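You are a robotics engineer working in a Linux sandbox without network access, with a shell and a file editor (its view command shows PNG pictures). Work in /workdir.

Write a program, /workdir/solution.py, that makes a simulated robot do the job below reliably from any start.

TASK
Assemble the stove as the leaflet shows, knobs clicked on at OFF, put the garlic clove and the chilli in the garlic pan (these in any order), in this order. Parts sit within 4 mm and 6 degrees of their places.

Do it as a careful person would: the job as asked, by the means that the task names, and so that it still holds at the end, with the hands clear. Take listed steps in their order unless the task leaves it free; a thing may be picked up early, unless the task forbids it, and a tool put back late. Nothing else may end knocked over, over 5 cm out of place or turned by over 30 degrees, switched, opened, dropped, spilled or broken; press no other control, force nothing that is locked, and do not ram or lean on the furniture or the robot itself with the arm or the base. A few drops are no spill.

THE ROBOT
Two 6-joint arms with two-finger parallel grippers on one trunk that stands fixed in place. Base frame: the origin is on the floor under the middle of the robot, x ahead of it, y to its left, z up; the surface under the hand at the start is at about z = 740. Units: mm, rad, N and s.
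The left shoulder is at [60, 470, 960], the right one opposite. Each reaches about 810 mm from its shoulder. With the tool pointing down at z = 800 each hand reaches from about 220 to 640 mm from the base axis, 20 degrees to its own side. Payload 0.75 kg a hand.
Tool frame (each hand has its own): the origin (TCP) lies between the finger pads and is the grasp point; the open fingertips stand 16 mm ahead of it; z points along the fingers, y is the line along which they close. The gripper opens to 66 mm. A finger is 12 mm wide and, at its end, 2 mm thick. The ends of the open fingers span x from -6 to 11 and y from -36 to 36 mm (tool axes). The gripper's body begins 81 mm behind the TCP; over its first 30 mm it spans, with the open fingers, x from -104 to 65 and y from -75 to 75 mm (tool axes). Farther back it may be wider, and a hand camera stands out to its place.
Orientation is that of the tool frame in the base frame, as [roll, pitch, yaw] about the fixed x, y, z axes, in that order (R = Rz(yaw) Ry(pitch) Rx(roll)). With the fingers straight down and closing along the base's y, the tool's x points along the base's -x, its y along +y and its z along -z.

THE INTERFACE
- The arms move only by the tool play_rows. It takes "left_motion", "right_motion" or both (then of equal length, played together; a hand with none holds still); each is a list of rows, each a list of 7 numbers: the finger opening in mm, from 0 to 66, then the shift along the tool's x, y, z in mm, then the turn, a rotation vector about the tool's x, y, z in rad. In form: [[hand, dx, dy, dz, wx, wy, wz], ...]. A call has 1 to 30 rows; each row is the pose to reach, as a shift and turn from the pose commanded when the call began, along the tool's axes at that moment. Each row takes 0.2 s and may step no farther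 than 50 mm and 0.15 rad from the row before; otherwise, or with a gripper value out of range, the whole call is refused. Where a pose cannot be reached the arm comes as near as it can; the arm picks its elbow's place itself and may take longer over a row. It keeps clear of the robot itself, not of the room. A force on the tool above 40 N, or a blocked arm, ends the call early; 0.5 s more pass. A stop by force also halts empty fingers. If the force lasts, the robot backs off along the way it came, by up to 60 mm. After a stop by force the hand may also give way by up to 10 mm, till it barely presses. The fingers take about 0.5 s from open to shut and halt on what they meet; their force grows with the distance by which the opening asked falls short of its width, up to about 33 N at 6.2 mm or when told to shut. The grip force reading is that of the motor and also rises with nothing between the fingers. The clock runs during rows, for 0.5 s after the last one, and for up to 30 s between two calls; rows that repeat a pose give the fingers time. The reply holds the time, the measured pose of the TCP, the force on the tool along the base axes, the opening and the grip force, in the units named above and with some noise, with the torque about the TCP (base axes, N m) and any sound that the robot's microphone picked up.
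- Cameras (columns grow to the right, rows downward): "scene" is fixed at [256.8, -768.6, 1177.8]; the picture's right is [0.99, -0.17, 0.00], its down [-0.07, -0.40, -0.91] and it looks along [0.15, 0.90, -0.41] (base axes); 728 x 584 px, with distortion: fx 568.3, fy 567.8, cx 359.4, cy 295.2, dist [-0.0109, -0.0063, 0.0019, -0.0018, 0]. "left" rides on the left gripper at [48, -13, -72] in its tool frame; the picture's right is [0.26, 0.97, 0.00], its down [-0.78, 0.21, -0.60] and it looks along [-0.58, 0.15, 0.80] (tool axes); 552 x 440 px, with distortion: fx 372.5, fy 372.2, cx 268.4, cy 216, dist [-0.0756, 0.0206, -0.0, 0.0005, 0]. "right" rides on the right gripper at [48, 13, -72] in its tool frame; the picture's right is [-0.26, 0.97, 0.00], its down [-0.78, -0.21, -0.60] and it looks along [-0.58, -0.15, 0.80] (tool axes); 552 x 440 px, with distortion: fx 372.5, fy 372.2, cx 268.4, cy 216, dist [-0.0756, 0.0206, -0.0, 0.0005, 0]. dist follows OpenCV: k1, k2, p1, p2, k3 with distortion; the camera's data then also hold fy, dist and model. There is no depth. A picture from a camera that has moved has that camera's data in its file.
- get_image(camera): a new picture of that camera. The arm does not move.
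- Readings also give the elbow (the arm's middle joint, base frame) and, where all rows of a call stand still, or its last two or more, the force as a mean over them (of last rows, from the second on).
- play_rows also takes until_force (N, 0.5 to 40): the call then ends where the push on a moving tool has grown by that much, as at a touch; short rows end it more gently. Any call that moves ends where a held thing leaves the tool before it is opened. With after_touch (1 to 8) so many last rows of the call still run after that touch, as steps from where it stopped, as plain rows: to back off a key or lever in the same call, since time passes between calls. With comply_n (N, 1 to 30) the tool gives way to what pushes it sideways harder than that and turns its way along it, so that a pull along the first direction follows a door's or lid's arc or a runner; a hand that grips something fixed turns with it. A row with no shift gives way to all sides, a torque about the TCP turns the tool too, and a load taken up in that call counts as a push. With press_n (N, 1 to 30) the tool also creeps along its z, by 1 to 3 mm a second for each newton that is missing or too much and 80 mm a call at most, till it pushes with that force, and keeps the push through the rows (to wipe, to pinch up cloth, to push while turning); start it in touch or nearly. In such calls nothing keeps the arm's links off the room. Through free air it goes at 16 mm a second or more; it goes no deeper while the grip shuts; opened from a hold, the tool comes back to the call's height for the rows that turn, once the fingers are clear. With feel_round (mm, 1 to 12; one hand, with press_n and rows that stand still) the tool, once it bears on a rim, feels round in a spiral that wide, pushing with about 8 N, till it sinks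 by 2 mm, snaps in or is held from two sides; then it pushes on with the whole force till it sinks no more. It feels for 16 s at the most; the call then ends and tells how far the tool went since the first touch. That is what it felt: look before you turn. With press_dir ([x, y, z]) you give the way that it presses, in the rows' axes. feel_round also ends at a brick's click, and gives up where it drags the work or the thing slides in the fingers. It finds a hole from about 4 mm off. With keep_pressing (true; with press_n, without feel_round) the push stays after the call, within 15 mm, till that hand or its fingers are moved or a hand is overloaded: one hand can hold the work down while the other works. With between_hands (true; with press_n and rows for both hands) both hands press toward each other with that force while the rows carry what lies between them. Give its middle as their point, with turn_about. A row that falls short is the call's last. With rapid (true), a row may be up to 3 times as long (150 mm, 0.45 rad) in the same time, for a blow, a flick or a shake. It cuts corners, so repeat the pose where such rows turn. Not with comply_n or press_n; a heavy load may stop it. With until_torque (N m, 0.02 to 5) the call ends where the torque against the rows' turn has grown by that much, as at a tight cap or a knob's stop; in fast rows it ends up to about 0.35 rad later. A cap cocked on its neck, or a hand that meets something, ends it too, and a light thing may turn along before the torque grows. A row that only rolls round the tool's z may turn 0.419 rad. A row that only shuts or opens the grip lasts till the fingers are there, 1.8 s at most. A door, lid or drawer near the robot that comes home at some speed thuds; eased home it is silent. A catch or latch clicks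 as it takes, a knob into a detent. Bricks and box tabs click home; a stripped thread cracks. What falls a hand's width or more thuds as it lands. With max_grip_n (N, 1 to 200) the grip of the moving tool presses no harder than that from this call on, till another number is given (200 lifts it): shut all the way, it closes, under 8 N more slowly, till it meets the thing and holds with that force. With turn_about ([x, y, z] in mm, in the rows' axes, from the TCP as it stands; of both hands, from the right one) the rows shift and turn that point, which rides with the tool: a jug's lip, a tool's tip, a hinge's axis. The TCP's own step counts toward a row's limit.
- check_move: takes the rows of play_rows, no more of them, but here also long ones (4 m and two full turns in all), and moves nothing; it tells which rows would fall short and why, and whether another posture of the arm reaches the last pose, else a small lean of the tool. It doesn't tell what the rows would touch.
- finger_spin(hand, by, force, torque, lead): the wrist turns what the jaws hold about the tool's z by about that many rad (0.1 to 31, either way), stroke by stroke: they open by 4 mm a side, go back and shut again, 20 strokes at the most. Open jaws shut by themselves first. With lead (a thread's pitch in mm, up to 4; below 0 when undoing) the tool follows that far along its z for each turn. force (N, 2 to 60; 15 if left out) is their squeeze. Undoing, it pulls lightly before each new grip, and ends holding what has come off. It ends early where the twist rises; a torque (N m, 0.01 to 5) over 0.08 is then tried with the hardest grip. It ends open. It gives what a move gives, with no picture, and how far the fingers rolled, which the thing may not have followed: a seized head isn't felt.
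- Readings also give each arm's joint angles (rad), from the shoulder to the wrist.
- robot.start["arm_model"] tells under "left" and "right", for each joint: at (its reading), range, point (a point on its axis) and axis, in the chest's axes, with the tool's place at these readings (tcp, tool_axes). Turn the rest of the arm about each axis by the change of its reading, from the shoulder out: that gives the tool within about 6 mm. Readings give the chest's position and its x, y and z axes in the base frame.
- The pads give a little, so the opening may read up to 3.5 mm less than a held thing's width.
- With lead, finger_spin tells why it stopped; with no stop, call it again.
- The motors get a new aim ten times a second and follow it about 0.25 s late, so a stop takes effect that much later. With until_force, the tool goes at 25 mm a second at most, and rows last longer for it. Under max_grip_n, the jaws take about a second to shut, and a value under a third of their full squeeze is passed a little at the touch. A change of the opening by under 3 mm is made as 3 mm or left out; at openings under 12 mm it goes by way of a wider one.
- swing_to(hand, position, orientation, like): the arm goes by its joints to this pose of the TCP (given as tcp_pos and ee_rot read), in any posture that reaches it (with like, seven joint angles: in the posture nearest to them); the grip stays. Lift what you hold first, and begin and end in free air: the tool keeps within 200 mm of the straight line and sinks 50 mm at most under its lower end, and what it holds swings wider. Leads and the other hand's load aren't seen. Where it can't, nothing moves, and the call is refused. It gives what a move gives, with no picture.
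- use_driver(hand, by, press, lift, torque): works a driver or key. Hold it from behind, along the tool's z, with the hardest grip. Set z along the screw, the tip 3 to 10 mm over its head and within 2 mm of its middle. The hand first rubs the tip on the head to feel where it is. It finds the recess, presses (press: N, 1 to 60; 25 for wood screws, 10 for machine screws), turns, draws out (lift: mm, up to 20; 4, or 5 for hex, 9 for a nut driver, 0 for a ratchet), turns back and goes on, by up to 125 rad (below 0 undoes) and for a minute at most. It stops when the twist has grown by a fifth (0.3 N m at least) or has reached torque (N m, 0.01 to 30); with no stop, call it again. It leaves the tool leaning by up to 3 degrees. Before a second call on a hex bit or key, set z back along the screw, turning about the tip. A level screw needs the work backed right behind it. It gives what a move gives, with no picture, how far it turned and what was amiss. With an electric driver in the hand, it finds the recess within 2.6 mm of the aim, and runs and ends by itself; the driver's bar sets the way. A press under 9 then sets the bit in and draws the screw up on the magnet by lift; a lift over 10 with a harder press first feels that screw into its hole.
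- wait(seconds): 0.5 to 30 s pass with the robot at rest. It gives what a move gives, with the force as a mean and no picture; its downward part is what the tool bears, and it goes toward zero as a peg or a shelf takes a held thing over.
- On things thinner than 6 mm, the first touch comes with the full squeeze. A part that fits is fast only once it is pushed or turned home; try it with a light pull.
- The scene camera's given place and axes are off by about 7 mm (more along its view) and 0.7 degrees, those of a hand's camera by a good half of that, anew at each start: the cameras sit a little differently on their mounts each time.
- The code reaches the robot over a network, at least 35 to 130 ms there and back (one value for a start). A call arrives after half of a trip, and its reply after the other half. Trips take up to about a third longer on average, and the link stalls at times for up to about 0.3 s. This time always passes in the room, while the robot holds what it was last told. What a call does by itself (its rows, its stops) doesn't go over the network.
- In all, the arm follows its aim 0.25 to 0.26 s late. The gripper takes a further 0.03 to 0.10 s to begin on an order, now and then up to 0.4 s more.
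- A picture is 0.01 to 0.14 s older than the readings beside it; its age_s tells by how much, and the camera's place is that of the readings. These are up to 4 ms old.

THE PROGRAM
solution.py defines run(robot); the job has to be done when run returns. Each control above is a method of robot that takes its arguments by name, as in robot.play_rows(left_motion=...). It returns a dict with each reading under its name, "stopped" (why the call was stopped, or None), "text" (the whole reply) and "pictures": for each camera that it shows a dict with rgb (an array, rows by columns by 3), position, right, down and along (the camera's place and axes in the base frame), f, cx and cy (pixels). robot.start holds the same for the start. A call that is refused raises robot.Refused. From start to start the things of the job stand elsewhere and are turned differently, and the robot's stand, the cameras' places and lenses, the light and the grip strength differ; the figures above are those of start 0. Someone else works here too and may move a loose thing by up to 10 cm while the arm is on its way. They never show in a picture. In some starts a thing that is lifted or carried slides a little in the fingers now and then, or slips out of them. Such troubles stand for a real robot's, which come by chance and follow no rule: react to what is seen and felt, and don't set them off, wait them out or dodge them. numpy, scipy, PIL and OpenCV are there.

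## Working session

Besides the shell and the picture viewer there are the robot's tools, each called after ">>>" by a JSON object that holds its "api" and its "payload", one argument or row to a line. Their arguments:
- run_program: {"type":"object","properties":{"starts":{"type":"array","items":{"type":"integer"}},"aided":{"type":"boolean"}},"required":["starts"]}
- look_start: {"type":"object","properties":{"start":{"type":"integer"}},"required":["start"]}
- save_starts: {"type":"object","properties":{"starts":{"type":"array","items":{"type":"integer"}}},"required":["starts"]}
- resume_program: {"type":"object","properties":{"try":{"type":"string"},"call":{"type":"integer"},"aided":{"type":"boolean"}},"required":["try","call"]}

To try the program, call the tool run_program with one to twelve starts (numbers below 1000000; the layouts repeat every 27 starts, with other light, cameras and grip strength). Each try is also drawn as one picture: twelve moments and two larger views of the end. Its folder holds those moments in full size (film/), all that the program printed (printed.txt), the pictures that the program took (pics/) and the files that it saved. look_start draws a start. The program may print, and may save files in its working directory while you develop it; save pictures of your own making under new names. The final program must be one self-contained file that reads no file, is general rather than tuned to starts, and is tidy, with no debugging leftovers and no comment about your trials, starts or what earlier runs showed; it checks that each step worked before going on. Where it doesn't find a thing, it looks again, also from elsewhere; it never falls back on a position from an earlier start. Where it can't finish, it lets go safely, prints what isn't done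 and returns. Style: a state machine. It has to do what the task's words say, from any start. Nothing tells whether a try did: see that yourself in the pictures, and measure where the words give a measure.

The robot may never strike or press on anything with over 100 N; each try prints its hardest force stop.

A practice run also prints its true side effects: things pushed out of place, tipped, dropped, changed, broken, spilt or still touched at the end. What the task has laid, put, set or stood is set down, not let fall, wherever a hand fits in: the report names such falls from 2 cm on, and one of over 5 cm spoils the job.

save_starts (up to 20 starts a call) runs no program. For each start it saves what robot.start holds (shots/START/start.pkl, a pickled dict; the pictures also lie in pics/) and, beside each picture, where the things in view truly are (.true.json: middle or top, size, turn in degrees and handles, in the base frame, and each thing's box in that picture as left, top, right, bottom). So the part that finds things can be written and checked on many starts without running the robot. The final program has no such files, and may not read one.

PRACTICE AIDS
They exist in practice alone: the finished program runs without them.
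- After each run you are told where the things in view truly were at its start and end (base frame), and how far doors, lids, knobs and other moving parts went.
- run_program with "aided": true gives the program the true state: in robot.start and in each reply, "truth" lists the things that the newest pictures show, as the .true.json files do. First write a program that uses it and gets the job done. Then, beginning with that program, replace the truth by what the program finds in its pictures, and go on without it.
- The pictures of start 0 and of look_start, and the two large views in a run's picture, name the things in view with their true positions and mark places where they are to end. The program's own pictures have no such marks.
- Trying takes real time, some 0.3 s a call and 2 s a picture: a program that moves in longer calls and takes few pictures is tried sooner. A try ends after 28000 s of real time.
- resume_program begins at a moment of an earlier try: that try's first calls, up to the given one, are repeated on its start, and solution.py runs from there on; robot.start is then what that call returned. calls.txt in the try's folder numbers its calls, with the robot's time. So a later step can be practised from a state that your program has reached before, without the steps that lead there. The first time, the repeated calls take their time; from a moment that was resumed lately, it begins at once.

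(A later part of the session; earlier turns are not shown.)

```bash
cd /workdir && cut -c1-190 runs/014_start0/out.txt | tail -n +4
```

```text
#58 t=159 PLAN drip bowl in the large well try 1 right cost 3.1 tilt 44 from (21.8 -362.5 744.5|-0.4 -0.1 -0) to (-122.0 -203.0 810.0|0.0 0.0 30)
   #61 track d[0. 0. 0.] 0.92 (21.6 -364.1 745.4|-0.5 -0.4 -0) was (0.2 1.6 -0.9|-0.4 -0.1 0) T(20 -365 757|-92)
   #65 grasp CARRY w 9.6 33.1 (0.2 1.1 -1.1|-0.0 0.4 0)
   #68 load d[-0.1 -0.  -0.6] 0.84  slid (-1.5 -4.9 -12.6|3.1 9.9 -0) at (-122.4 -210.2 821.2|-2.5 10.6 30) T(-124 -208 833|-62) w 8.2
     #70 bring 7: (0.2 0.2 7.3|0.1 0.0 -0) [-2.5, -3.4, 4.4]
     #75 bring 4: (0.5 0.8 4.6|-0.0 -0.2 -0) [2.2, 1.4, 0.8]
     #76 bring 0: (-0.3 0.4 2.4|0.1 -0.1 0) [-3.1, -4.1, 6.3]
   #80 track d[-0.2 -0.3 -0.2] 0.82 (-122.3 -201.3 810.3|-0.4 0.4 30) was (0.0 -1.4 -0.3|0.0 0.0 -0) T(-123 -202 823|-63)
   CHECK PLAN
#80 t=203 PLAN drip bowl in the large well try 2 left cost 2.3 tilt 44 from (-122.3 -201.3 810.3|-0.4 0.4 30) to (35.0 130.0 792.2|0.0 0.0 90)
   #83 track d[0. 0. 0.] 0.93 (-121.7 -199.2 809.4|-0.1 0.2 30) was (-0.6 -2.0 0.9|-0.4 0.4 0) T(-123 -202 823|-63)
   #89 grasp CARRY w 9.8 32.8 (-2.0 3.5 -2.1|-0.3 -0.5 -0)
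   #92 load d[ 0.5 -0.9  0.5] 0.92  slid (4.0 2.2 -13.3|-10.3 3.0 0) at (36.4 134.3 823.0|-3.8 -10.5 90) T(36 131 836|-6) w 8.7
     #95 bring 25: (0.8 0.1 25.7|-0.0 -0.0 0) [1.7, 0.6, 0.1]
   #96 load d[ 0.5 -0.9  0.5] 0.74  slid (3.9 2.3 -12.9|-10.0 2.9 -0) at (34.8 134.6 806.3|-0.0 -10.1 89) T(35 131 819|-6) w 8.7
     #101 bring 22: (-0.1 0.3 21.5|0.2 -0.1 0) [-2.9, -1.7, -0.3]
     #102 bring 14: (1.1 -0.7 15.7|-0.5 0.2 -0) [0.7, 0.9, 3.0]
   #106 track d[0. 0. 0.] 0.90 (35.1 127.0 792.6|0.4 -0.1 90) was (1.0 2.3 -0.4|0.0 0.0 0) T(36 127 805|-7)
   CHECK done
#106 t=248 PLAN drip bowl in the small well try 1 right cost 3.1 tilt 44 from (192.5 -368.9 744.5|-0.2 0.2 0) to (35.0 -130.0 792.2|0.0 0.0 60)
   #109 track d[0. 0. 0.] 0.90 (191.5 -369.8 745.7|-0.6 0.0 0) was (0.9 0.9 -1.2|-0.2 0.2 -0) T(192 -370 757|-92)
   #113 grasp CARRY w 9.9 33.3 (0.1 1.0 -0.3|0.2 0.4 0)
   #117 load d[0.1 0.6 0.2] 0.67 UNSEEN slid (-3.7 0.0 -10.8|8.5 2.6 -0) at (36.1 -134.6 825.4|1.9 8.4 60) T(36 -134 834|-30) w 8.4
     #122 bring 25: (1.1 0.6 26.7|-0.1 -0.3 -0) [1.9, 2.0, 0.3]
   #123 load d[0.  0.7 0.2] 0.73  slid (-4.0 -0.1 -13.0|8.7 4.4 0) at (32.9 -133.0 805.7|0.7 9.4 60) T(33 -132 818|-30) w 8.4
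     #128 bring 22: (-0.9 0.7 22.1|-0.0 -0.1 0) [2.1, 3.8, -0.5]
     #129 bring 14: (-0.4 1.6 17.8|-0.0 -0.5 -0) [-2.8, -2.3, 3.0]
   #133 track d[0.4 0.2 0.2] 0.85 (33.3 -128.6 792.3|-0.1 -0.1 60) was (1.4 0.2 -0.1|0.0 0.0 -0) T(33 -130 805|-30)
   CHECK done
#133 t=300 PLAN pan support over the large burner try 1 left cost 0.5 tilt 0 from (-26.1 391.4 742.6|-0.0 0.1 86) to (35.0 130.0 810.0|0.0 0.0 90)
   #136 track d[0. 0. 0.] 0.78 (-26.8 392.4 741.9|-0.1 0.1 87) was (0.7 -1.0 0.7|-0.0 0.1 -0) T(-25 392 761|-94)
   #141 grasp CARRY w 3.6 32.8 (-0.0 -0.8 -0.1|0.1 0.5 0)
   #144 load d[0. 0. 0.] 0.47 UNSEEN slid (-0.0 -0.8 -0.1|0.1 0.5 0) at (34.3 129.0 838.5|0.2 -0.1 90) T(36 129 857|-90) w 3.6
     #145 bring 13: (0.3 -0.9 12.1|0.1 0.0 0) [0.4, -0.4, -2.0]
   #146 load d[0. 0. 0.] 0.54 UNSEEN slid (-0.0 -0.8 -0.1|0.1 0.5 0) at (35.0 129.1 822.0|0.1 -0.1 90) T(36 129 840|-90) w 3.6
     #151 bring 10: (1.4 -0.1 10.2|-0.3 0.0 1) [1.5, -0.1, -3.2]
     #152 bring 4: (-1.1 0.3 3.7|-0.1 0.1 0) [0.4, -0.1, -1.0]
     #153 bring 0: (0.4 0.2 0.1|-0.2 -0.0 0) [-5.1, 0.6, -3.2]
     #154 bring -3: (0.7 0.4 -1.6|-0.3 -0.0 0) [-4.1, 0.0, -0.5]
     #155 bring -6: (1.0 0.6 -1.9|-0.4 -0.0 0) [-1.1, -0.3, 9.6]
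   #159 track d[0. 0. 0.] 0.73 (36.0 130.5 809.0|-0.1 0.1 90) was (0.0 0.2 1.0|0.0 0.0 -0) T(36 130 827|-90)
   CHECK done
#159 t=348 PLAN pan support over the small burner try 1 left cost 0.6 tilt 0 from (180.7 378.8 741.3|0.1 0.1 87) to (35.0 -130.0 810.0|0.0 0.0 90)
   #161 track d[0. 0. 0.] 0.80 (180.3 379.1 741.5|-0.1 0.1 86) was (0.3 -0.4 -0.2|0.1 0.1 0) T(183 379 761|-94)
   #164 grasp CARRY w 3.6 33.1 (-0.0 -0.9 1.6|0.1 0.4 0)
   #168 load d[0. 0. 0.] 0.55 UNSEEN slid (-0.0 -0.9 1.6|0.1 0.4 0) at (29.9 -132.0 837.5|0.2 0.0 90) T(31 -132 856|-90) w 3.6
     #169 bring 13: (-0.8 0.1 12.0|0.2 0.1 0) [-0.4, -0.1, -1.4]
   #170 load d[0. 0. 0.] 0.56 UNSEEN slid (-0.0 -0.9 1.6|0.1 0.4 0) at (34.0 -129.8 822.0|0.2 0.0 90) T(35 -129 840|-90) w 3.6
     #175 bring 10: (0.4 0.4 9.9|-0.0 0.0 0) [0.8, -1.4, -3.3]
     #176 bring 4: (1.1 -0.1 4.4|-0.0 0.0 0) [-0.4, 0.5, -1.1]
     #177 bring 0: (0.9 0.1 0.6|-0.0 0.0 0) [0.5, 0.2, -0.6]
     #178 bring -3: (0.9 -0.1 -1.2|-0.0 0.0 -0) [-0.9, 0.5, 5.0]
     #179 bring -6: (1.2 -0.3 -1.3|-0.0 0.0 -0) [-2.0, 1.4, 7.9]
   #183 track d[ 0.4 -0.4  0.3] 0.82 (36.2 -129.0 809.3|-0.2 -0.2 90) was (-0.0 -1.3 0.7|0.0 0.0 -0) T(36 -130 827|-90)
   CHECK done
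#183 t=394 PLAN knob on the large burner's spindle try 1 right cost 1.9 tilt 17 from (-108.5 -534.4 744.4|-0.2 0.0 -42) to (-102.0 -200.0 810.0|0.0 0.0 -120)
   #187 track d[0. 0. 0.] 0.82 (-107.5 -535.5 745.6|-0.2 -0.2 -41) was (-1.1 1.1 -1.2|-0.2 0.0 -0) T(-110 -536 756|-132)
   #192 grasp CARRY w 11.1 33.1 (-0.5 0.0 -0.0|0.0 -0.0 -0)
   #196 load d[ 0.3  0.  -0.1] 0.74  slid (1.0 -0.2 -0.6|-0.1 0.3 -1) at (-103.6 -199.7 834.6|-0.0 -0.2 -120) T(-104 -200 846|150) w 11.1
     #200 bring 7: (-0.3 0.5 6.3|0.1 -0.1 -0) [4.3, 6.9, -2.6]
     #205 bring 4: (-0.3 0.2 3.0|-0.0 -0.1 0) [0.9, 1.4, 0.1]
     #206 bring 0: (0.2 0.8 0.7|-0.0 -0.1 0) [-2.2, -3.6, 2.4]
     #207 bring -3: (0.9 2.1 0.4|-0.2 -0.5 -0) [-1.8, -6.9, 3.8]
   #211 track d[-0. -0. -0.] 0.82 (-101.4 -196.8 809.5|0.3 -0.1 -120) was (0.3 -1.1 0.5|0.0 0.0 -0) T(-101 -197 822|151)
   CHECK PLAN
#211 t=449 PLAN knob on the large burner's spindle try 2 left cost 0.6 tilt 0 from (-101.4 -196.8 809.5|0.3 -0.1 -120) to (-104.0 130.0 811.0|0.0 0.0 0)
   #214 track d[-1.7 -1.2  0.8] 0.79 (-101.9 -197.1 809.9|0.4 -0.0 -120) was (0.5 0.4 -0.4|0.3 -0.1 -0) T(-101 -197 822|151)
   #219 grasp CARRY w 11.1 33.0 (0.1 0.0 -0.1|-0.1 -0.1 0)
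   #222 load d[-0.   1.2  0.4] 0.56 UNSEEN slid (0.1 0.0 -0.1|-0.1 -0.1 0) at (-106.9 132.0 843.8|0.2 -0.3 0) T(-106 132 855|-90) w 11.1
     #225 bring 17: (-0.3 0.1 17.1|0.2 0.0 0) [-0.9, 1.3, -0.1]
   #226 load d[-0.2  1.5  0.6] 0.63 UNSEEN slid (0.1 0.0 -0.1|-0.1 -0.1 0) at (-104.9 130.3 828.2|0.3 -0.0 0) T(-104 130 839|-90) w 11.1
     #227 bring 14: (-0.2 0.0 14.2|-0.0 0.1 0) [1.4, 0.8, 1.1]
     #228 bring 8: (-0.2 0.1 9.1|0.3 -0.0 0) [1.1, 1.4, 2.7]
     #229 bring 0: (0.0 0.3 2.3|0.1 -0.0 0) [-1.5, 0.8, 9.6]
  #230 play_rows  ['heard: snap']
     #230 push 25: (-0.3 0.5 0.1|0.0 -0.0 0) [-8.6, 2.3, 26.0]
   #235 track d[0.1 0.5 0.2] 0.84 (-103.7 129.7 810.9|-0.7 -0.4 1) was (-0.6 0.9 0.1|0.0 0.0 -0) T(-104 130 823|-90)
   CHECK done
#235 t=495 PLAN knob on the small burner's spindle try 1 right cost 2.0 tilt 17 from (-106.8 -469.3 744.4|-0.1 -0.3 25) to (-102.0 -200.0 810.0|0.0 0.0 -90)
   #238 track d[0. 0. 0.] 0.82 (-107.0 -469.1 745.1|0.0 -0.1 24) was (0.3 -0.2 -0.6|-0.1 -0.3 1) T(-109 -471 756|-67)
   #243 grasp CARRY w 10.9 33.3 (0.0 0.0 -0.1|0.2 -0.2 -0)
   #247 load d[0. 0. 0.] 0.76  slid (-0.0 -0.1 -0.9|0.8 -0.0 0) at (-104.5 -197.9 835.5|-0.1 -0.9 -90) T(-104 -199 848|-180) w 10.8
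     #249 bring 7: (0.8 0.0 6.5|-0.1 -0.1 -0) [0.3, 0.0, 0.7]
     #254 bring 4: (0.5 -0.9 4.1|-0.1 0.2 -0) [-1.2, -2.9, -0.3]
     #255 bring 0: (1.4 1.7 2.4|-0.4 -0.6 -0) [-0.1, 1.4, 1.4]
   #260 track d[-0.2 -0.  -0.1] 0.74 (-101.5 -199.9 810.1|0.3 -0.0 -90) was (0.9 1.6 -0.1|0.0 0.0 0) T(-102 -200 822|-180)
   CHECK PLAN
#260 t=546 PLAN knob on the small burner's spindle try 2 left cost 0.6 tilt 0 from (-101.5 -199.9 810.1|0.3 -0.0 -90) to (-104.0 -130.0 811.0|0.0 0.0 0)
   #263 track d[0. 0. 0.] 0.73 (-100.9 -199.1 808.7|-0.0 -0.0 -90) was (-0.6 -0.7 1.4|0.3 -0.0 -0) T(-102 -200 822|-180)
   #271 grasp CARRY w 11.1 33.3 (-0.2 0.0 -0.7|-0.3 -0.1 -0)
   #274 load d[-0.1  1.8  0.3] 0.60 UNSEEN slid (-0.2 0.0 -0.7|-0.3 -0.1 -0) at (-104.4 -129.9 844.4|-0.1 -0.2 0) T(-103 -130 856|-89) w 11.1
     #275 bring 17: (-0.9 0.9 16.9|-0.1 -0.1 0) [-0.1, -0.7, 1.5]
   #276 load d[0.  2.  0.7] 0.65 UNSEEN slid (-0.2 0.0 -0.7|-0.3 -0.1 -0) at (-104.8 -129.0 828.0|-0.2 -0.2 0) T(-103 -129 840|-90) w 11.1
     #281 bring 14: (1.1 -1.8 14.8|-0.3 0.4 -0) [0.7, 0.3, 1.1]
     #282 bring 8: (0.2 -0.3 9.8|-0.2 0.1 -0) [-1.6, 3.0, 7.4]
     #283 bring 0: (0.4 -0.4 9.7|-0.4 0.1 -0) [-4.6, 3.9, 21.0]
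  #284 play_rows STOP ['the left tool went since the first touch: [-1.2, 1.5, -7.5]', 'stopped in row 10 (left hand): it sank and bears again, or is held from two sides; the commanded pose i
     #284 push 10: (-0.4 0.7 2.3|-1.8 1.0 0) [-1.9, 2.8, 1.2]
  #285 play_rows  ['heard: snap']
     #285 push 25: (-0.1 -0.1 -0.0|-2.0 1.3 0) [-7.5, 8.6, 23.4]
   #290 track d[0.2 0.1 0. ] 0.80 (-103.7 -129.9 810.2|-0.5 -0.8 2) was (-0.4 -0.1 0.8|0.0 0.0 -2) T(-104 -130 823|-90)
   CHECK done
#290 t=602 PLAN spoon in its rest try 1 right cost 2.6 tilt 18 from (138.3 -550.8 753.1|-0.5 -0.0 -2) to (-30.0 -160.0 844.0|0.0 0.0 90)
   #293 track d[0. 0. 0.] 0.88 (135.5 -550.1 754.6|-0.4 0.1 -2) was (2.8 -0.7 -1.4|-0.5 -0.0 -0) T(136 -551 757|-92)
   #298 grasp CARRY w 12.8 33.2 (0.2 0.0 0.0|-0.2 0.0 -1)
   #301 load d[0.2 0.2 0.2] 0.84  slid (0.9 -0.6 -0.7|-1.1 -0.0 -0) at (-32.1 -158.8 872.8|-0.5 -1.1 91) T(-32 -158 877|1) w 12.8
     #305 bring 7: (-0.6 -0.0 6.9|0.2 0.1 -0) [-2.7, -2.8, 1.2]
     #310 bring 4: (-1.4 -1.4 0.7|0.3 0.2 0) [-4.6, -5.2, -0.6]
     #311 bring 0: (-0.7 -0.8 0.7|0.2 0.2 0) [-7.2, -8.8, -0.8]
     #312 bring -3: (0.7 0.9 -0.2|-0.1 -0.3 -0) [0.9, 2.4, 2.9]
   #316 track d[0.2 0.3 0.2] 0.81 (-31.3 -157.9 845.4|0.0 -0.7 91) was (2.0 -1.2 -1.4|0.0 0.0 -1) T(-31 -158 849|0)
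   CHECK PLAN
#316 t=644 PLAN spoon in its rest try 2 left cost 0.8 tilt 1 from (-31.3 -157.9 845.4|0.0 -0.7 91) to (0.0 0.0 812.0|0.0 0.0 0)
   #319 track d[0. 0. 0.] 0.92 (-28.1 -158.5 843.4|0.0 -0.5 90) was (-3.1 0.6 2.0|0.0 -0.7 0) T(-31 -158 849|0)
   #322 grasp CARRY w 12.8 33.2 (0.9 0.0 0.9|-0.2 -0.1 0)
   #325 load d[0. 0. 0.] 0.84  slid (0.8 -0.2 -1.0|-1.3 0.0 -0) at (0.1 -0.5 840.0|-1.4 0.1 -1) T(-1 0 848|-90) w 12.8
     #326 bring 14: (1.2 -0.0 13.6|0.0 -0.1 -0) [-3.9, 3.1, 0.8]
   #327 load d[0. 0. 0.] 0.81  slid (0.7 -0.1 -1.7|-1.6 0.0 -0) at (0.9 -0.0 824.7|-0.3 -0.1 -0) T(0 1 834|-90) w 12.8
     #329 bring 11: (0.3 0.2 11.2|0.1 0.0 0) [-0.3, -1.0, -1.2]
     #330 bring 5: (0.2 0.3 3.9|0.2 -0.1 -0) [0.1, 0.1, 1.4]
     #331 bring 0: (0.5 0.2 -0.4|0.0 0.0 -0) [1.2, -0.4, 1.0]
     #332 bring -3: (1.4 -0.1 -1.2|-0.1 0.0 -0) [0.3, -0.6, 4.1]
     #333 bring -6: (1.5 0.0 -4.3|-0.1 -0.0 -0) [0.3, 1.1, 6.1]
     #334 bring -9: (1.6 0.0 -4.4|-0.1 -0.0 -0) [-1.0, 0.1, 10.3]
   #338 track d[0. 0. 0.] 0.75 (3.1 1.6 811.1|3.5 -0.9 0) was (-1.5 -1.6 0.9|0.0 0.0 -0) T(0 1 816|-90)
   CHECK PLAN
#338 t=684 PLAN pan on the small burner try 1 left cost 2.1 tilt 28 from (283.9 -33.2 739.7|-0.0 -0.4 -92) to (35.0 -130.0 844.0|0.0 0.0 -125)
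   #340 track d[0. 0. 0.] 0.79? (284.5 -33.5 739.1|0.1 -0.4 -92) was (-0.6 0.3 0.6|-0.0 -0.4 -0) T(287 -35 744|-92)
#341 SEEK PLAN (284.7 -35.7 737.9|0.3 0.4 -92)
#346 t=704 PLAN pan on the small burner try 2 left cost 2.1 tilt 29 from (284.7 -35.7 737.9|0.3 0.4 -92) to (35.0 -130.0 844.0|0.0 0.0 -125)
   #348 track d[0. 0. 0.] 0.77? (285.6 -34.3 738.0|0.4 0.5 -92) was (-0.9 -1.4 -0.0|0.3 0.4 -0) T(287 -35 744|-92)
#349 SEEK PLAN (286.7 -31.6 738.9|0.1 0.0 -92)
#350 t=719 PLAN pan on the small burner try 3 left cost 2.1 tilt 29 from (286.7 -31.6 738.9|0.1 0.0 -92) to (35.0 -130.0 844.0|0.0 0.0 -125)
   #352 track d[0. 0. 0.] 0.83? (285.9 -34.0 738.2|-0.0 0.1 -92) was (0.9 2.3 0.7|0.1 0.0 -0) T(287 -35 744|-92)
#353 SEEK PLAN (284.0 -36.4 738.9|0.6 0.5 -93)
#354 t=732 PLAN pan on the small burner try 4 left cost 2.1 tilt 29 from (284.0 -36.4 738.9|0.6 0.5 -93) to (35.0 -130.0 844.0|0.0 0.0 -125)
   #356 track d[0. 0. 0.] 0.79? (284.7 -34.1 739.0|0.5 0.5 -93) was (-0.7 -2.3 -0.1|0.6 0.5 0) T(287 -35 744|-92)
#357 SEEK PLAN (284.1 -36.3 738.2|0.4 0.5 -93)
#360 PLAN -> State.FINISH pan on the small burner
cpu 156
```

```bash
cd /workdir && wc -l src/*.py dev/*.py && cat build.sh
```

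```text
  132 src/a_geometry.py
  262 src/b_vision.py
   65 src/c_stove.py
  201 src/d_arm.py
  227 src/e_parts.py
   97 src/f_scene.py
   61 src/g_setup.py
  122 src/h_plan.py
  332 src/i_job.py
   11 dev/body.py
    9 dev/lenient.py
   31 dev/log.py
   36 dev/survey.py
   51 dev/trace.py
 1637 total
#!/bin/bash
cd /workdir; cat src/*.py > solution.py
if [ -n "$1" ]; then cat dev/log.py >> solution.py; for f in "$@"; do cat dev/$f.py >> solution.py; done; fi
python3 -c "
import os,tempfile; src=open('solution.py').read(); os.chdir(tempfile.mkdtemp()); exec(compile(src,'solution.py','exec'))" && wc -l solution.py
```

```bash
cd /workdir && cat src/a_geometry.py src/b_vision.py src/c_stove.py
```

```text
"""Assembles the two-burner table stove as its leaflet shows and puts garlic and chilli in the pan.

Units are mm and rad; poses are 4 x 4 matrices in the base frame unless named otherwise.
"""
import copy
import enum
import itertools

import cv2
import numpy as np
from scipy.optimize import least_squares
from scipy.spatial.transform import Rotation


# ---------------------------------------------------------------- geometry

def shift(x=0.0, y=0.0, z=0.0):
    pose = np.eye(4)
    pose[:3, 3] = x, y, z
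    return pose


def turn(x=0.0, y=0.0, z=0.0):
    pose = np.eye(4)
    pose[:3, :3] = cv2.Rodrigues(np.array([x, y, z], float))[0]
    return pose


def from_vector(vector):
    """Pose from three shifts and a rotation vector."""
    pose = turn(*vector[3:])
    pose[:3, 3] = vector[:3]
    return pose


def to_vector(pose):
    return np.r_[pose[:3, 3], Rotation.from_matrix(pose[:3, :3]).as_rotvec()]


def inverse(pose):
    back = np.eye(4)
    back[:3, :3] = pose[:3, :3].T
    back[:3, 3] = -pose[:3, :3].T @ pose[:3, 3]
    return back


def apply(pose, points):
    return np.asarray(points, float) @ pose[:3, :3].T + pose[:3, 3]


def moved(pose, offset):
    """The pose shifted along the base axes."""
    return shift(*offset) @ pose


def blend(start, end, part):
    step = to_vector(inverse(start) @ end)
    return start @ from_vector(step * part)


def heading(pose):
    return np.arctan2(pose[1, 0], pose[0, 0])


def lean(pose):
    """Angle between a thing's own z axis and the vertical."""
    return np.arccos(np.clip(pose[2, 2], -1, 1))


def upright(x, y, z, yaw=0.0):
    return shift(x, y, z) @ turn(z=yaw)


def wrap(angle, period=2 * np.pi):
    return (angle + period / 2) % period - period / 2


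def unit(vectors):
    return vectors / (np.linalg.norm(vectors, axis=-1, keepdims=True) + 1e-9)


DOWN = np.diag([-1.0, 1.0, -1.0, 1.0])


# ---------------------------------------------------------------- arm kinematics

UPPER_ARM = np.array([60.0, 0.0, 300.0])
FOREARM = 300.0
HAND = 199.8
FLANGE = turn(y=np.pi / 2)
JOINT_LOW = np.array([-2.9, -1.7, 0.40, -2.2, 0.25, -2.95])
JOINT_HIGH = np.array([2.9, 1.15, 2.72, 2.2, 2.08, 2.95])


def shoulder(mirror):
    return np.array([60.0, -470.0 * mirror, 960.0])


def forward(mirror, joints):
    """Tool pose at these joint angles; mirror is 1 for the right arm and -1 for the left."""
    return (shift(*shoulder(mirror)) @ turn(z=mirror * joints[0]) @ turn(y=joints[1]) @ shift(*UPPER_ARM)
            @ turn(y=joints[2] - np.pi / 2) @ shift(FOREARM) @ turn(x=mirror * joints[3])
            @ turn(y=joints[4]) @ turn(x=mirror * joints[5]) @ shift(HAND) @ FLANGE)


def backward(mirror, pose):
    """Joint angles for a tool pose with the elbow up; the arm is stretched if the pose is too far."""
    wrist = pose[:3, 3] - HAND * pose[:3, 2] - shoulder(mirror)
    bearing = np.arctan2(wrist[1], wrist[0])
    upper = np.linalg.norm(UPPER_ARM)
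    crank = np.arctan2(UPPER_ARM[0], UPPER_ARM[2])
    bend = np.arccos(np.clip((wrist @ wrist - upper ** 2 - FOREARM ** 2) / (2 * upper * FOREARM), -1, 1))
    rise = (np.arctan2(wrist[2], np.hypot(wrist[0], wrist[1]))
            + np.arctan2(FOREARM * np.sin(bend), upper + FOREARM * np.cos(bend)))
    rest = (turn(z=bearing) @ turn(y=bend - rise)).T[:3, :3] @ pose[:3, :3] @ FLANGE[:3, :3].T
    return np.array([mirror * bearing, np.pi / 2 - rise - crank, bend + crank,
                     mirror * np.arctan2(rest[1, 0], -rest[2, 0]), np.arccos(np.clip(rest[0, 0], -1, 1)),
                     mirror * np.arctan2(rest[0, 1], rest[0, 2])])


def loads(joints):
    """Roughly the torque in N m that the arm's own weight puts on each joint."""
    _, lift, bend, roll, nod, _ = joints
    slope = lift + bend - np.pi / 2
    elbow = 3.75 * np.cos(slope) + 0.7 * (np.cos(slope) * np.cos(nod) - np.sin(slope) * np.cos(roll) * np.sin(nod))
    return np.array([0, elbow + 1.3 * np.cos(lift) + 6.5 * np.sin(lift), elbow,
                     -0.7 * np.cos(slope) * np.sin(roll) * np.sin(nod),
                     0.7 * (np.cos(slope) * np.cos(roll) * np.cos(nod) - np.sin(slope) * np.sin(nod)), 0])


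def within_limits(joints):
    return bool(np.all(joints > JOINT_LOW) and np.all(joints < JOINT_HIGH))


# ---------------------------------------------------------------- edge models and their fit to pictures

ANY, LIGHT, DARK, WARM, COLD = 0, 1, -1, 2, -2
FAINT = 0.02
WARMTH = np.array([1, -0.35, -0.65], np.float32)


class Edges:
    """Points on a thing's edges, in its own frame.

    Each has a direction, a kind (the side to its left as seen from above is LIGHT, DARK, WARM, COLD or
    ANY) and the normal of a face that has to be turned to the camera for it to show. A point with a girth lies on the
    axis of a round rod and shows that far to its left.
    """

    def __init__(self, points, directions, kinds, faces=(0, 0, 1), girths=0.0):
        self.points = np.asarray(points, float)
        self.directions, self.faces = (np.broadcast_to(np.asarray(each, float), self.points.shape)
                                       for each in (directions, faces))
        self.kinds, self.girths = (np.broadcast_to(each, len(self.points)) for each in (kinds, girths))

    def __add__(self, other):
        return Edges(*(np.concatenate([mine, theirs]) for mine, theirs in zip(self.arrays(), other.arrays())))

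    def __getitem__(self, chosen):
        return Edges(*(array[chosen] for array in self.arrays()))

    def arrays(self):
        return self.points, self.directions, self.kinds, self.faces, self.girths

    def at(self, pose):
        axes = pose[:3, :3].T
        return Edges(apply(pose, self.points), self.directions @ axes, self.kinds, self.faces @ axes, self.girths)

    def seen_from(self, eye):
        left = unit(np.cross(self.directions, self.points - eye))
        return Edges(self.points + self.girths[:, None] * left, self.directions, self.kinds, self.faces)


def joined(pieces):
    pieces = list(pieces)
    return sum(pieces[1:], pieces[0])


def path(corners, z=None, kind=ANY, step=4.0, face=(0, 0, 1), closed=False):
    corners = np.array(corners, float)
    if z is not None:
        corners = np.c_[corners, np.full(len(corners), z)]
    if closed:
        corners = np.r_[corners, corners[:1]]
    pieces = []
    for start, end in zip(corners, corners[1:]):
        count = max(1, round(np.linalg.norm(end - start) / step))
        parts = (np.arange(count)[:, None] + 0.5) / count
        pieces.append(Edges(start + (end - start) * parts, unit(end - start), kind, face))
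    return joined(pieces)


def rod(start, end, radius, kind=ANY, step=4.0):
    """Both outlines of a round rod that is of this kind."""
    axis = path([start, end], step=step)
    return joined(Edges(axis.points, axis.directions, -side * kind, girths=side * radius) for side in (1, -1))


def rounded(corners, z, kind, step=2.5):
    """The outline of a body with a rounded edge; corners are (x, y, rounding), counter-clockwise."""
    line = path(corners, step=step, closed=True)
    along = unit(line.directions * [1, 1, 0])
    roundings = line.points[:, 2]
    core = line.points * [1, 1, 0] + [0, 0, z] + np.cross([0, 0, 1], along) * roundings[:, None]
    return Edges(core, along, kind, girths=-roundings)


def ring(radius, z, kind=ANY, outward=0.0, up=1.0, count=48):
    """A level circle, inside to the left; outward and up give the face that it belongs to."""
    angles = np.arange(count) * 2 * np.pi / count
    radial = np.c_[np.cos(angles), np.sin(angles), np.zeros(count)]
    return Edges(radial * radius + [0, 0, z], np.cross([0, 0, 1], radial), kind, radial * outward + [0, 0, up])


def rounded_ring(radius, z, rounding, kind, count):
    core = ring(radius - rounding, z, count=count)
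    return Edges(core.points, core.directions, kind, girths=-rounding)


class Match:
    """A fitted pose with its information matrix; for each edge point, whether it faces the camera, whether
    it is in view, and the strength of the edge that lies where it should."""

    def __init__(self, pose, information, facing, visible, strengths):
        self.pose, self.information = pose, information
        self.facing, self.visible, self.strengths = facing, visible, strengths
        self.seen, self.found = self.shares(slice(None), FAINT)

    def shares(self, points, contrast):
        """The share of these points that is in view, and the share of that which shows with this contrast."""
        visible = self.visible[points].sum()
        found = np.minimum(self.strengths[points] / contrast, 1).sum()
        return visible / max(self.facing[points].sum(), 1), found / max(visible, 1)


class View:
    """One picture and the pose of the camera that took it."""

    def __init__(self, picture, pose):
        self.pose = pose
        self.light = cv2.GaussianBlur(picture["rgb"].astype(np.float32) ** 2, (0, 0), 0.8)
        self.rgb = np.sqrt(self.light)
        self.tones = np.log(self.rgb + 25)
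        self.lens = np.array([[picture["f"], 0, picture["cx"]], [0, picture["fy"], picture["cy"]], [0, 0, 1]])
        self.distortion = np.array(picture["dist"], float)
        self.clear = np.zeros(self.rgb.shape[:2], np.float32)
        self.clear[2:-2, 2:-2] = 1

    def project(self, points):
        local = apply(inverse(self.pose), points)
        depth = np.maximum(local[..., 2], 1.0)
        x, y = local[..., 0] / depth, local[..., 1] / depth
        k1, k2, p1, p2 = self.distortion[:4]
        square = np.minimum(x * x + y * y, 1.6)
        gain = 1 + k1 * square + k2 * square * square
        bent = np.stack([x * gain + 2 * p1 * x * y + p2 * (square + 2 * x * x),
                         y * gain + p1 * (square + 2 * y * y) + 2 * p2 * x * y], -1)
        pixels = np.clip(bent * np.diag(self.lens)[:2] + self.lens[:2, 2], -9999, 9999)
        return np.where(local[..., 2:] > 1, pixels, -9999)

    @staticmethod
    def sample(image, pixels):
        grid = pixels.astype(np.float32).reshape(len(pixels), -1, 2)
        values = cv2.remap(image, grid, None, cv2.INTER_LINEAR, borderMode=cv2.BORDER_REPLICATE)
        return values.reshape(pixels.shape[:-1] + image.shape[2:])

    def shows(self, points):
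        return self.sample(self.clear, self.project(points)) > 0.99

    def colours(self, points):
        """Colours at those of the points that are in view."""
        return self.sample(self.rgb, self.project(points))[self.shows(points)]

    def without(self, hulls, margin=4):
        """This view with the parts left out that lie behind these sets of points."""
        view = copy.copy(self)
        view.clear = self.clear.copy()
        for points in hulls:
            points = points[apply(inverse(self.pose), points)[:, 2] > 5]
            if len(points) >= 3:
                outline = cv2.convexHull(self.project(points).round().astype(np.int32))
                cv2.fillConvexPoly(view.clear, outline, 0)
                cv2.polylines(view.clear, [outline], True, 0, 2 * margin)
        return view

    def facing(self, edges):
        return (unit(self.pose[:3, 3] - edges.points) * unit(edges.faces)).sum(1) > 0.1

    def trace(self, edges, reach):
        """Seeks each edge point across its direction: pixels, normals, which are in view, strengths."""
        pixels = self.project(edges.points)
        along = unit(self.project(edges.points + 0.5 * edges.directions) - pixels)
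        normals = np.c_[along[:, 1], -along[:, 0]]
        steps = np.arange(-reach - 1, reach + 1.1, 0.5)
        line = pixels[:, None] + normals[:, None] * steps[:, None]
        profile = sum(self.sample(self.light, line + aside * along[:, None]) for aside in (-1.2, 0, 1.2)) / 3
        level = cv2.dilate(profile, np.ones((1, 13)))[:, 1:-1]
        slope = (profile[:, 2:] - profile[:, :-2]) / (2 * level + 50 * np.sqrt(level) + 100)
        warmth = np.log(np.sqrt(profile) + 25) @ WARMTH
        kinds = edges.kinds[:, None]
        signed = np.sign(kinds) * np.where(np.abs(kinds) == WARM, warmth[:, 2:] - warmth[:, :-2], slope.mean(2))
        strength = np.where(kinds == ANY, np.sqrt((slope ** 2).mean(2)), signed)
        steps, clear = steps[1:-1], self.sample(self.clear, line[:, 1:-1]) > 0.99
        peaks = np.zeros(strength.shape, bool)
        peaks[:, 1:-1] = (strength[:, 1:-1] >= strength[:, 2:]) & (strength[:, 1:-1] > strength[:, :-2])
        merit = np.where(peaks & clear & (strength > FAINT),
                         np.sqrt(np.abs(strength)) * np.exp(-0.5 * (steps / reach) ** 2), 0)
        rows, best = np.arange(len(pixels)), np.clip(merit.argmax(1), 1, len(steps) - 2)
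        before, top, after = (strength[rows, best + k] for k in (-1, 0, 1))
        offsets = steps[best] + np.clip(0.25 * (before - after) / np.minimum(before - 2 * top + after, -1e-9), -0.5, 0.5)
        seen = self.facing(edges) & clear[:, len(steps) // 2]
        return pixels + normals * offsets[:, None], normals, seen, top * seen * (merit[rows, best] > 0)

    def fit(self, edges, pose, spread, reaches, start=(0,) * 6):
        """Refines a thing's pose; spread is how far it may be off, as three shifts and three turns of its own."""
        prior = np.diag(1 / np.square(spread, dtype=float))
        change = np.array(start, float)
        for reach in reaches:
            shown = edges.seen_from(apply(inverse(pose @ from_vector(change)), self.pose[:3, 3]))
            pixels, normals, seen, strengths = self.trace(shown.at(pose @ from_vector(change)), reach)

            def misses(vector):
                return ((self.project(apply(pose @ from_vector(vector), shown.points)) - pixels) * normals).sum(1)

            for scale in (reach, reach / 2, reach / 3, reach / 3):
                miss = misses(change)
                slopes = np.stack([(misses(change + 1e-4 * axis) - miss) / 1e-4 for axis in np.eye(6)], 1)
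                weights = (strengths > 0) / (1 + (miss / scale) ** 2) ** 2 / (0.4 + reach / 4) ** 2
                information = slopes.T @ (slopes * weights[:, None])
                change = change - np.linalg.solve(information + prior, slopes.T @ (weights * miss) + prior @ change)
        close = np.abs(misses(change)) < 0.6 * reach
        pose = pose @ from_vector(change)
        return Match(pose, information, self.facing(shown.at(pose)) | seen, seen, strengths * close)

    def locate(self, edges, spread, reaches):
        """Refines the camera's own pose by edges that are known to stand still."""
        match = self.fit(edges.at(inverse(self.pose)), self.pose, spread, reaches)
        match.pose = self.pose @ inverse(match.pose) @ self.pose
        return match

    def plan(self, centre, z, radius, cell):
        """Pixels of a level square as seen from above; rows run along x and columns along y."""
        steps = np.arange(-round(radius / cell), round(radius / cell) + 1) * cell
        return self.project(np.stack(np.broadcast_arrays(centre[0] + steps[:, None], centre[1] + steps, z), -1))

    def edge_fields(self, centre, z, radius, cell):
        """For such a square: where it is in view, its edges by doubled angle, its steps of light and of warmth."""
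        pixels = self.plan(centre, z, radius, cell)
        clear = cv2.erode((self.sample(self.clear, pixels) > 0.99).astype(np.float32), np.ones((3, 3)))
        tones = cv2.GaussianBlur(self.sample(self.tones, pixels), (0, 0), 0.7)
        dx, dy = np.gradient(tones, axis=(0, 1))
        gain = clear / ((dx * dx + dy * dy).mean(2) + 0.03 ** 2)
        fields = [(dx * dx - dy * dy).mean(2) * gain, (2 * dx * dy).mean(2) * gain]
        fields += [slope.mean(2) * np.sqrt(gain) for slope in (dx, dy)]
        dx, dy = dx @ WARMTH, dy @ WARMTH
        fields += [slope * clear / np.sqrt(dx * dx + dy * dy + 0.03 ** 2) for slope in (dx, dy)]
        return [clear] + [cv2.GaussianBlur(field, (0, 0), 0.7) for field in fields]

    def search(self, edges, centre, radius, yaws, cell, count=6, share=0.7):
        """The likeliest upright poses, within radius of centre, of a thing standing at the height of centre."""
        edges = edges[(unit(edges.faces)[:, 2] > 0.3) & (np.abs(edges.directions[:, 2]) < 0.7)].seen_from((0, 0, 1e5))
        border = int(np.linalg.norm(edges.points[:, :2], axis=1).max() / cell) + 2
        half = max(1, round(radius / cell))
        size = 2 * half + 1
        levels = np.round(edges.points[:, 2] / 2) * 2
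        fields = {level: self.edge_fields(centre, centre[2] + level, (half + border) * cell, cell)
                  for level in set(levels)}
        scores = np.zeros((len(yaws), size, size), np.float32)
        for score, yaw in zip(scores, yaws):
            turned = edges.at(turn(z=yaw))
            seen = np.zeros_like(score)
            corners = np.round(turned.points[:, :2] / cell).astype(int) + border
            for (row, column), (ny, nx, _), kind, level in zip(corners, (turned.directions * [1, -1, 0]).tolist(),
                                                                edges.kinds.tolist(), levels):
                clear, cosine, sine, light_x, light_y, warm_x, warm_y = (
                    field[row:row + size, column:column + size] for field in fields[level])
                if kind == ANY:
                    score += (nx * nx - ny * ny) * cosine + 2 * nx * ny * sine
                elif abs(kind) == WARM:
                    score += kind / WARM * nx * warm_x + kind / WARM * ny * warm_y
                else:
                    score += kind * nx * light_x + kind * ny * light_y
                seen += clear
            score /= np.maximum(seen, share * len(corners))
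        poses = []
        apart = max(2, border // 4)
        for _ in range(count):
            k, row, column = np.unravel_index(scores.argmax(), scores.shape)
            if scores[k, row, column] < 0.15:
                break
            poses.append(upright(centre[0] + (row - half) * cell, centre[1] + (column - half) * cell, centre[2], yaws[k]))
            alike = np.abs(wrap(np.array(yaws) - yaws[k])) < 0.5
            scores[alike, max(0, row - apart):row + apart + 1, max(0, column - apart):column + apart + 1] = 0
        return poses


# ---------------------------------------------------------------- the stove body and the hand

TABLE_Z, TRAY_Z, TOP_Z = 740.0, 744.0, 810.0
HEAD_Z, BOWL_Z, CAP_Z, GRATE_Z = 784.6, 792.2, 821.8, 844.0
HALF_DEPTH, HALF_WIDTH = 140.0, 240.0
BURNER_X, SPINDLE_X, SIDE_Y = 35.0, -104.0, 130.0
LARGE, SMALL = 1, -1


def strokes(lines, y=0.0):
    """Both edges of the printed strokes along these lines."""
    middle = joined(path(line, TOP_Z + 0.3, step=2.0) for line in lines).at(shift(-0.15, y + 0.1))
    left = 0.55 * np.cross([0, 0, 1], middle.directions)
    return joined(Edges(middle.points + kind * left, middle.directions, kind, (0, 0, 1)) for kind in (LIGHT, DARK))


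def oval(x, y, height, width):
    return [(x + height * np.cos(a), y + width * np.sin(a)) for a in np.linspace(0, 2 * np.pi, 13)]


DIAL_LETTERS = [oval(-74.6, 6.6, 3.0, 2.9), [(-78, 1.2), (-71.6, 1.2), (-71.6, -3.4)],
                [(-78, -4.9), (-71.6, -4.9), (-71.6, -9.6)], [(-107.5, 35.3), (-99.3, 35.3)],
                [(-107.5, 30.0), (-99.3, 30.0)], [(-107.5, 26.2), (-99.3, 26.2)], [(-103.5, 34), (-103.5, 31.3)],
                [(-127.3, 5.7), (-133.4, 5.7), (-133.4, 1.3)], oval(-130.7, -3.1, 2.9, 2.7)]
NAME_LETTERS = [[(-99.8, 90.0), (-106.6, 90.0), (-106.6, 85.0)], [(-107, 83.5), (-100, 80.6), (-107, 77.7)],
                [(-107, 75.0), (-100.3, 75.0), (-100.3, 71.0)],
                [(-106.6, 53), (-106.6, 58.1), (-100.3, 58.1), (-100.3, 53)],
                [(-107, -177.4), (-100, -177.4)], [(-107, -183.6), (-100, -183.6)],
                [(-107, -186.4), (-100, -189.4), (-107, -192.5)], [(-99.8, -195.2), (-106.8, -195.2), (-106.8, -200)],
                [(-99.8, -202.0), (-106.8, -202.0), (-106.8, -207)]]
LETTERING = strokes(DIAL_LETTERS, SIDE_Y) + strokes(DIAL_LETTERS, -SIDE_Y) + strokes(NAME_LETTERS)


def rectangle(half_x, half_y):
    return [(half_x, half_y), (-half_x, half_y), (-half_x, -half_y), (half_x, -half_y)]


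def circle(radius, z, count=16):
    return ring(radius, z, count=count).points


CORNERS = rectangle(HALF_DEPTH - 0.2, HALF_WIDTH - 0.2)
OUTLINE = joined(path([CORNERS[k], CORNERS[(k + 1) % 4]], TOP_Z, LIGHT, 6.0, face)
                 for k, face in enumerate([(0, 0.8, 1), (0, 0, 1), (0, -0.8, 1), (1, 0, 0.9)]))
WELL = path(circle(68.2, TOP_Z), kind=DARK, step=6.5, closed=True)
STOVE = OUTLINE + WELL.at(shift(BURNER_X, SIDE_Y)) + WELL.at(shift(BURNER_X, -SIDE_Y))

OPEN = 66.0
PADS_X, TIPS_Z = 3.0, 14.0
MOUNTS = {"left": from_vector(np.array([48.5, -12.65, -72.95, -0.5439, -0.4186, 1.2643])),
          "right": from_vector(np.array([48.4, 12.65, -72.25, -0.4483, -0.5823, 1.7593]))}
FINGER_OUTLINE = np.array([(13.3, 11.8, -6.4), (8.7, 1.2, 16.8), (-1.5, 0.9, 16.1), (-15.1, 4.5, -23.4)])
FINGER_HULL = np.r_[FINGER_OUTLINE, [(20, 28, -40), (20, 5, -40), (-22, 6, -42), (-22, 30, -42), (30, 7, -62),
                                     (30, 28, -62), (-27, 9, -75), (-27, 28, -75)]]


def finger_pair(points, opening):
    return [(points + [0, opening / 2, 0]) * [1, side, 1] for side in (1, -1)]


def finger_edges(opening):
    return joined(path(outline, kind=kind, step=1.6, face=(0.5, 0, -1))
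                  for outline, kind in zip(finger_pair(FINGER_OUTLINE, opening), (DARK, LIGHT)))
```

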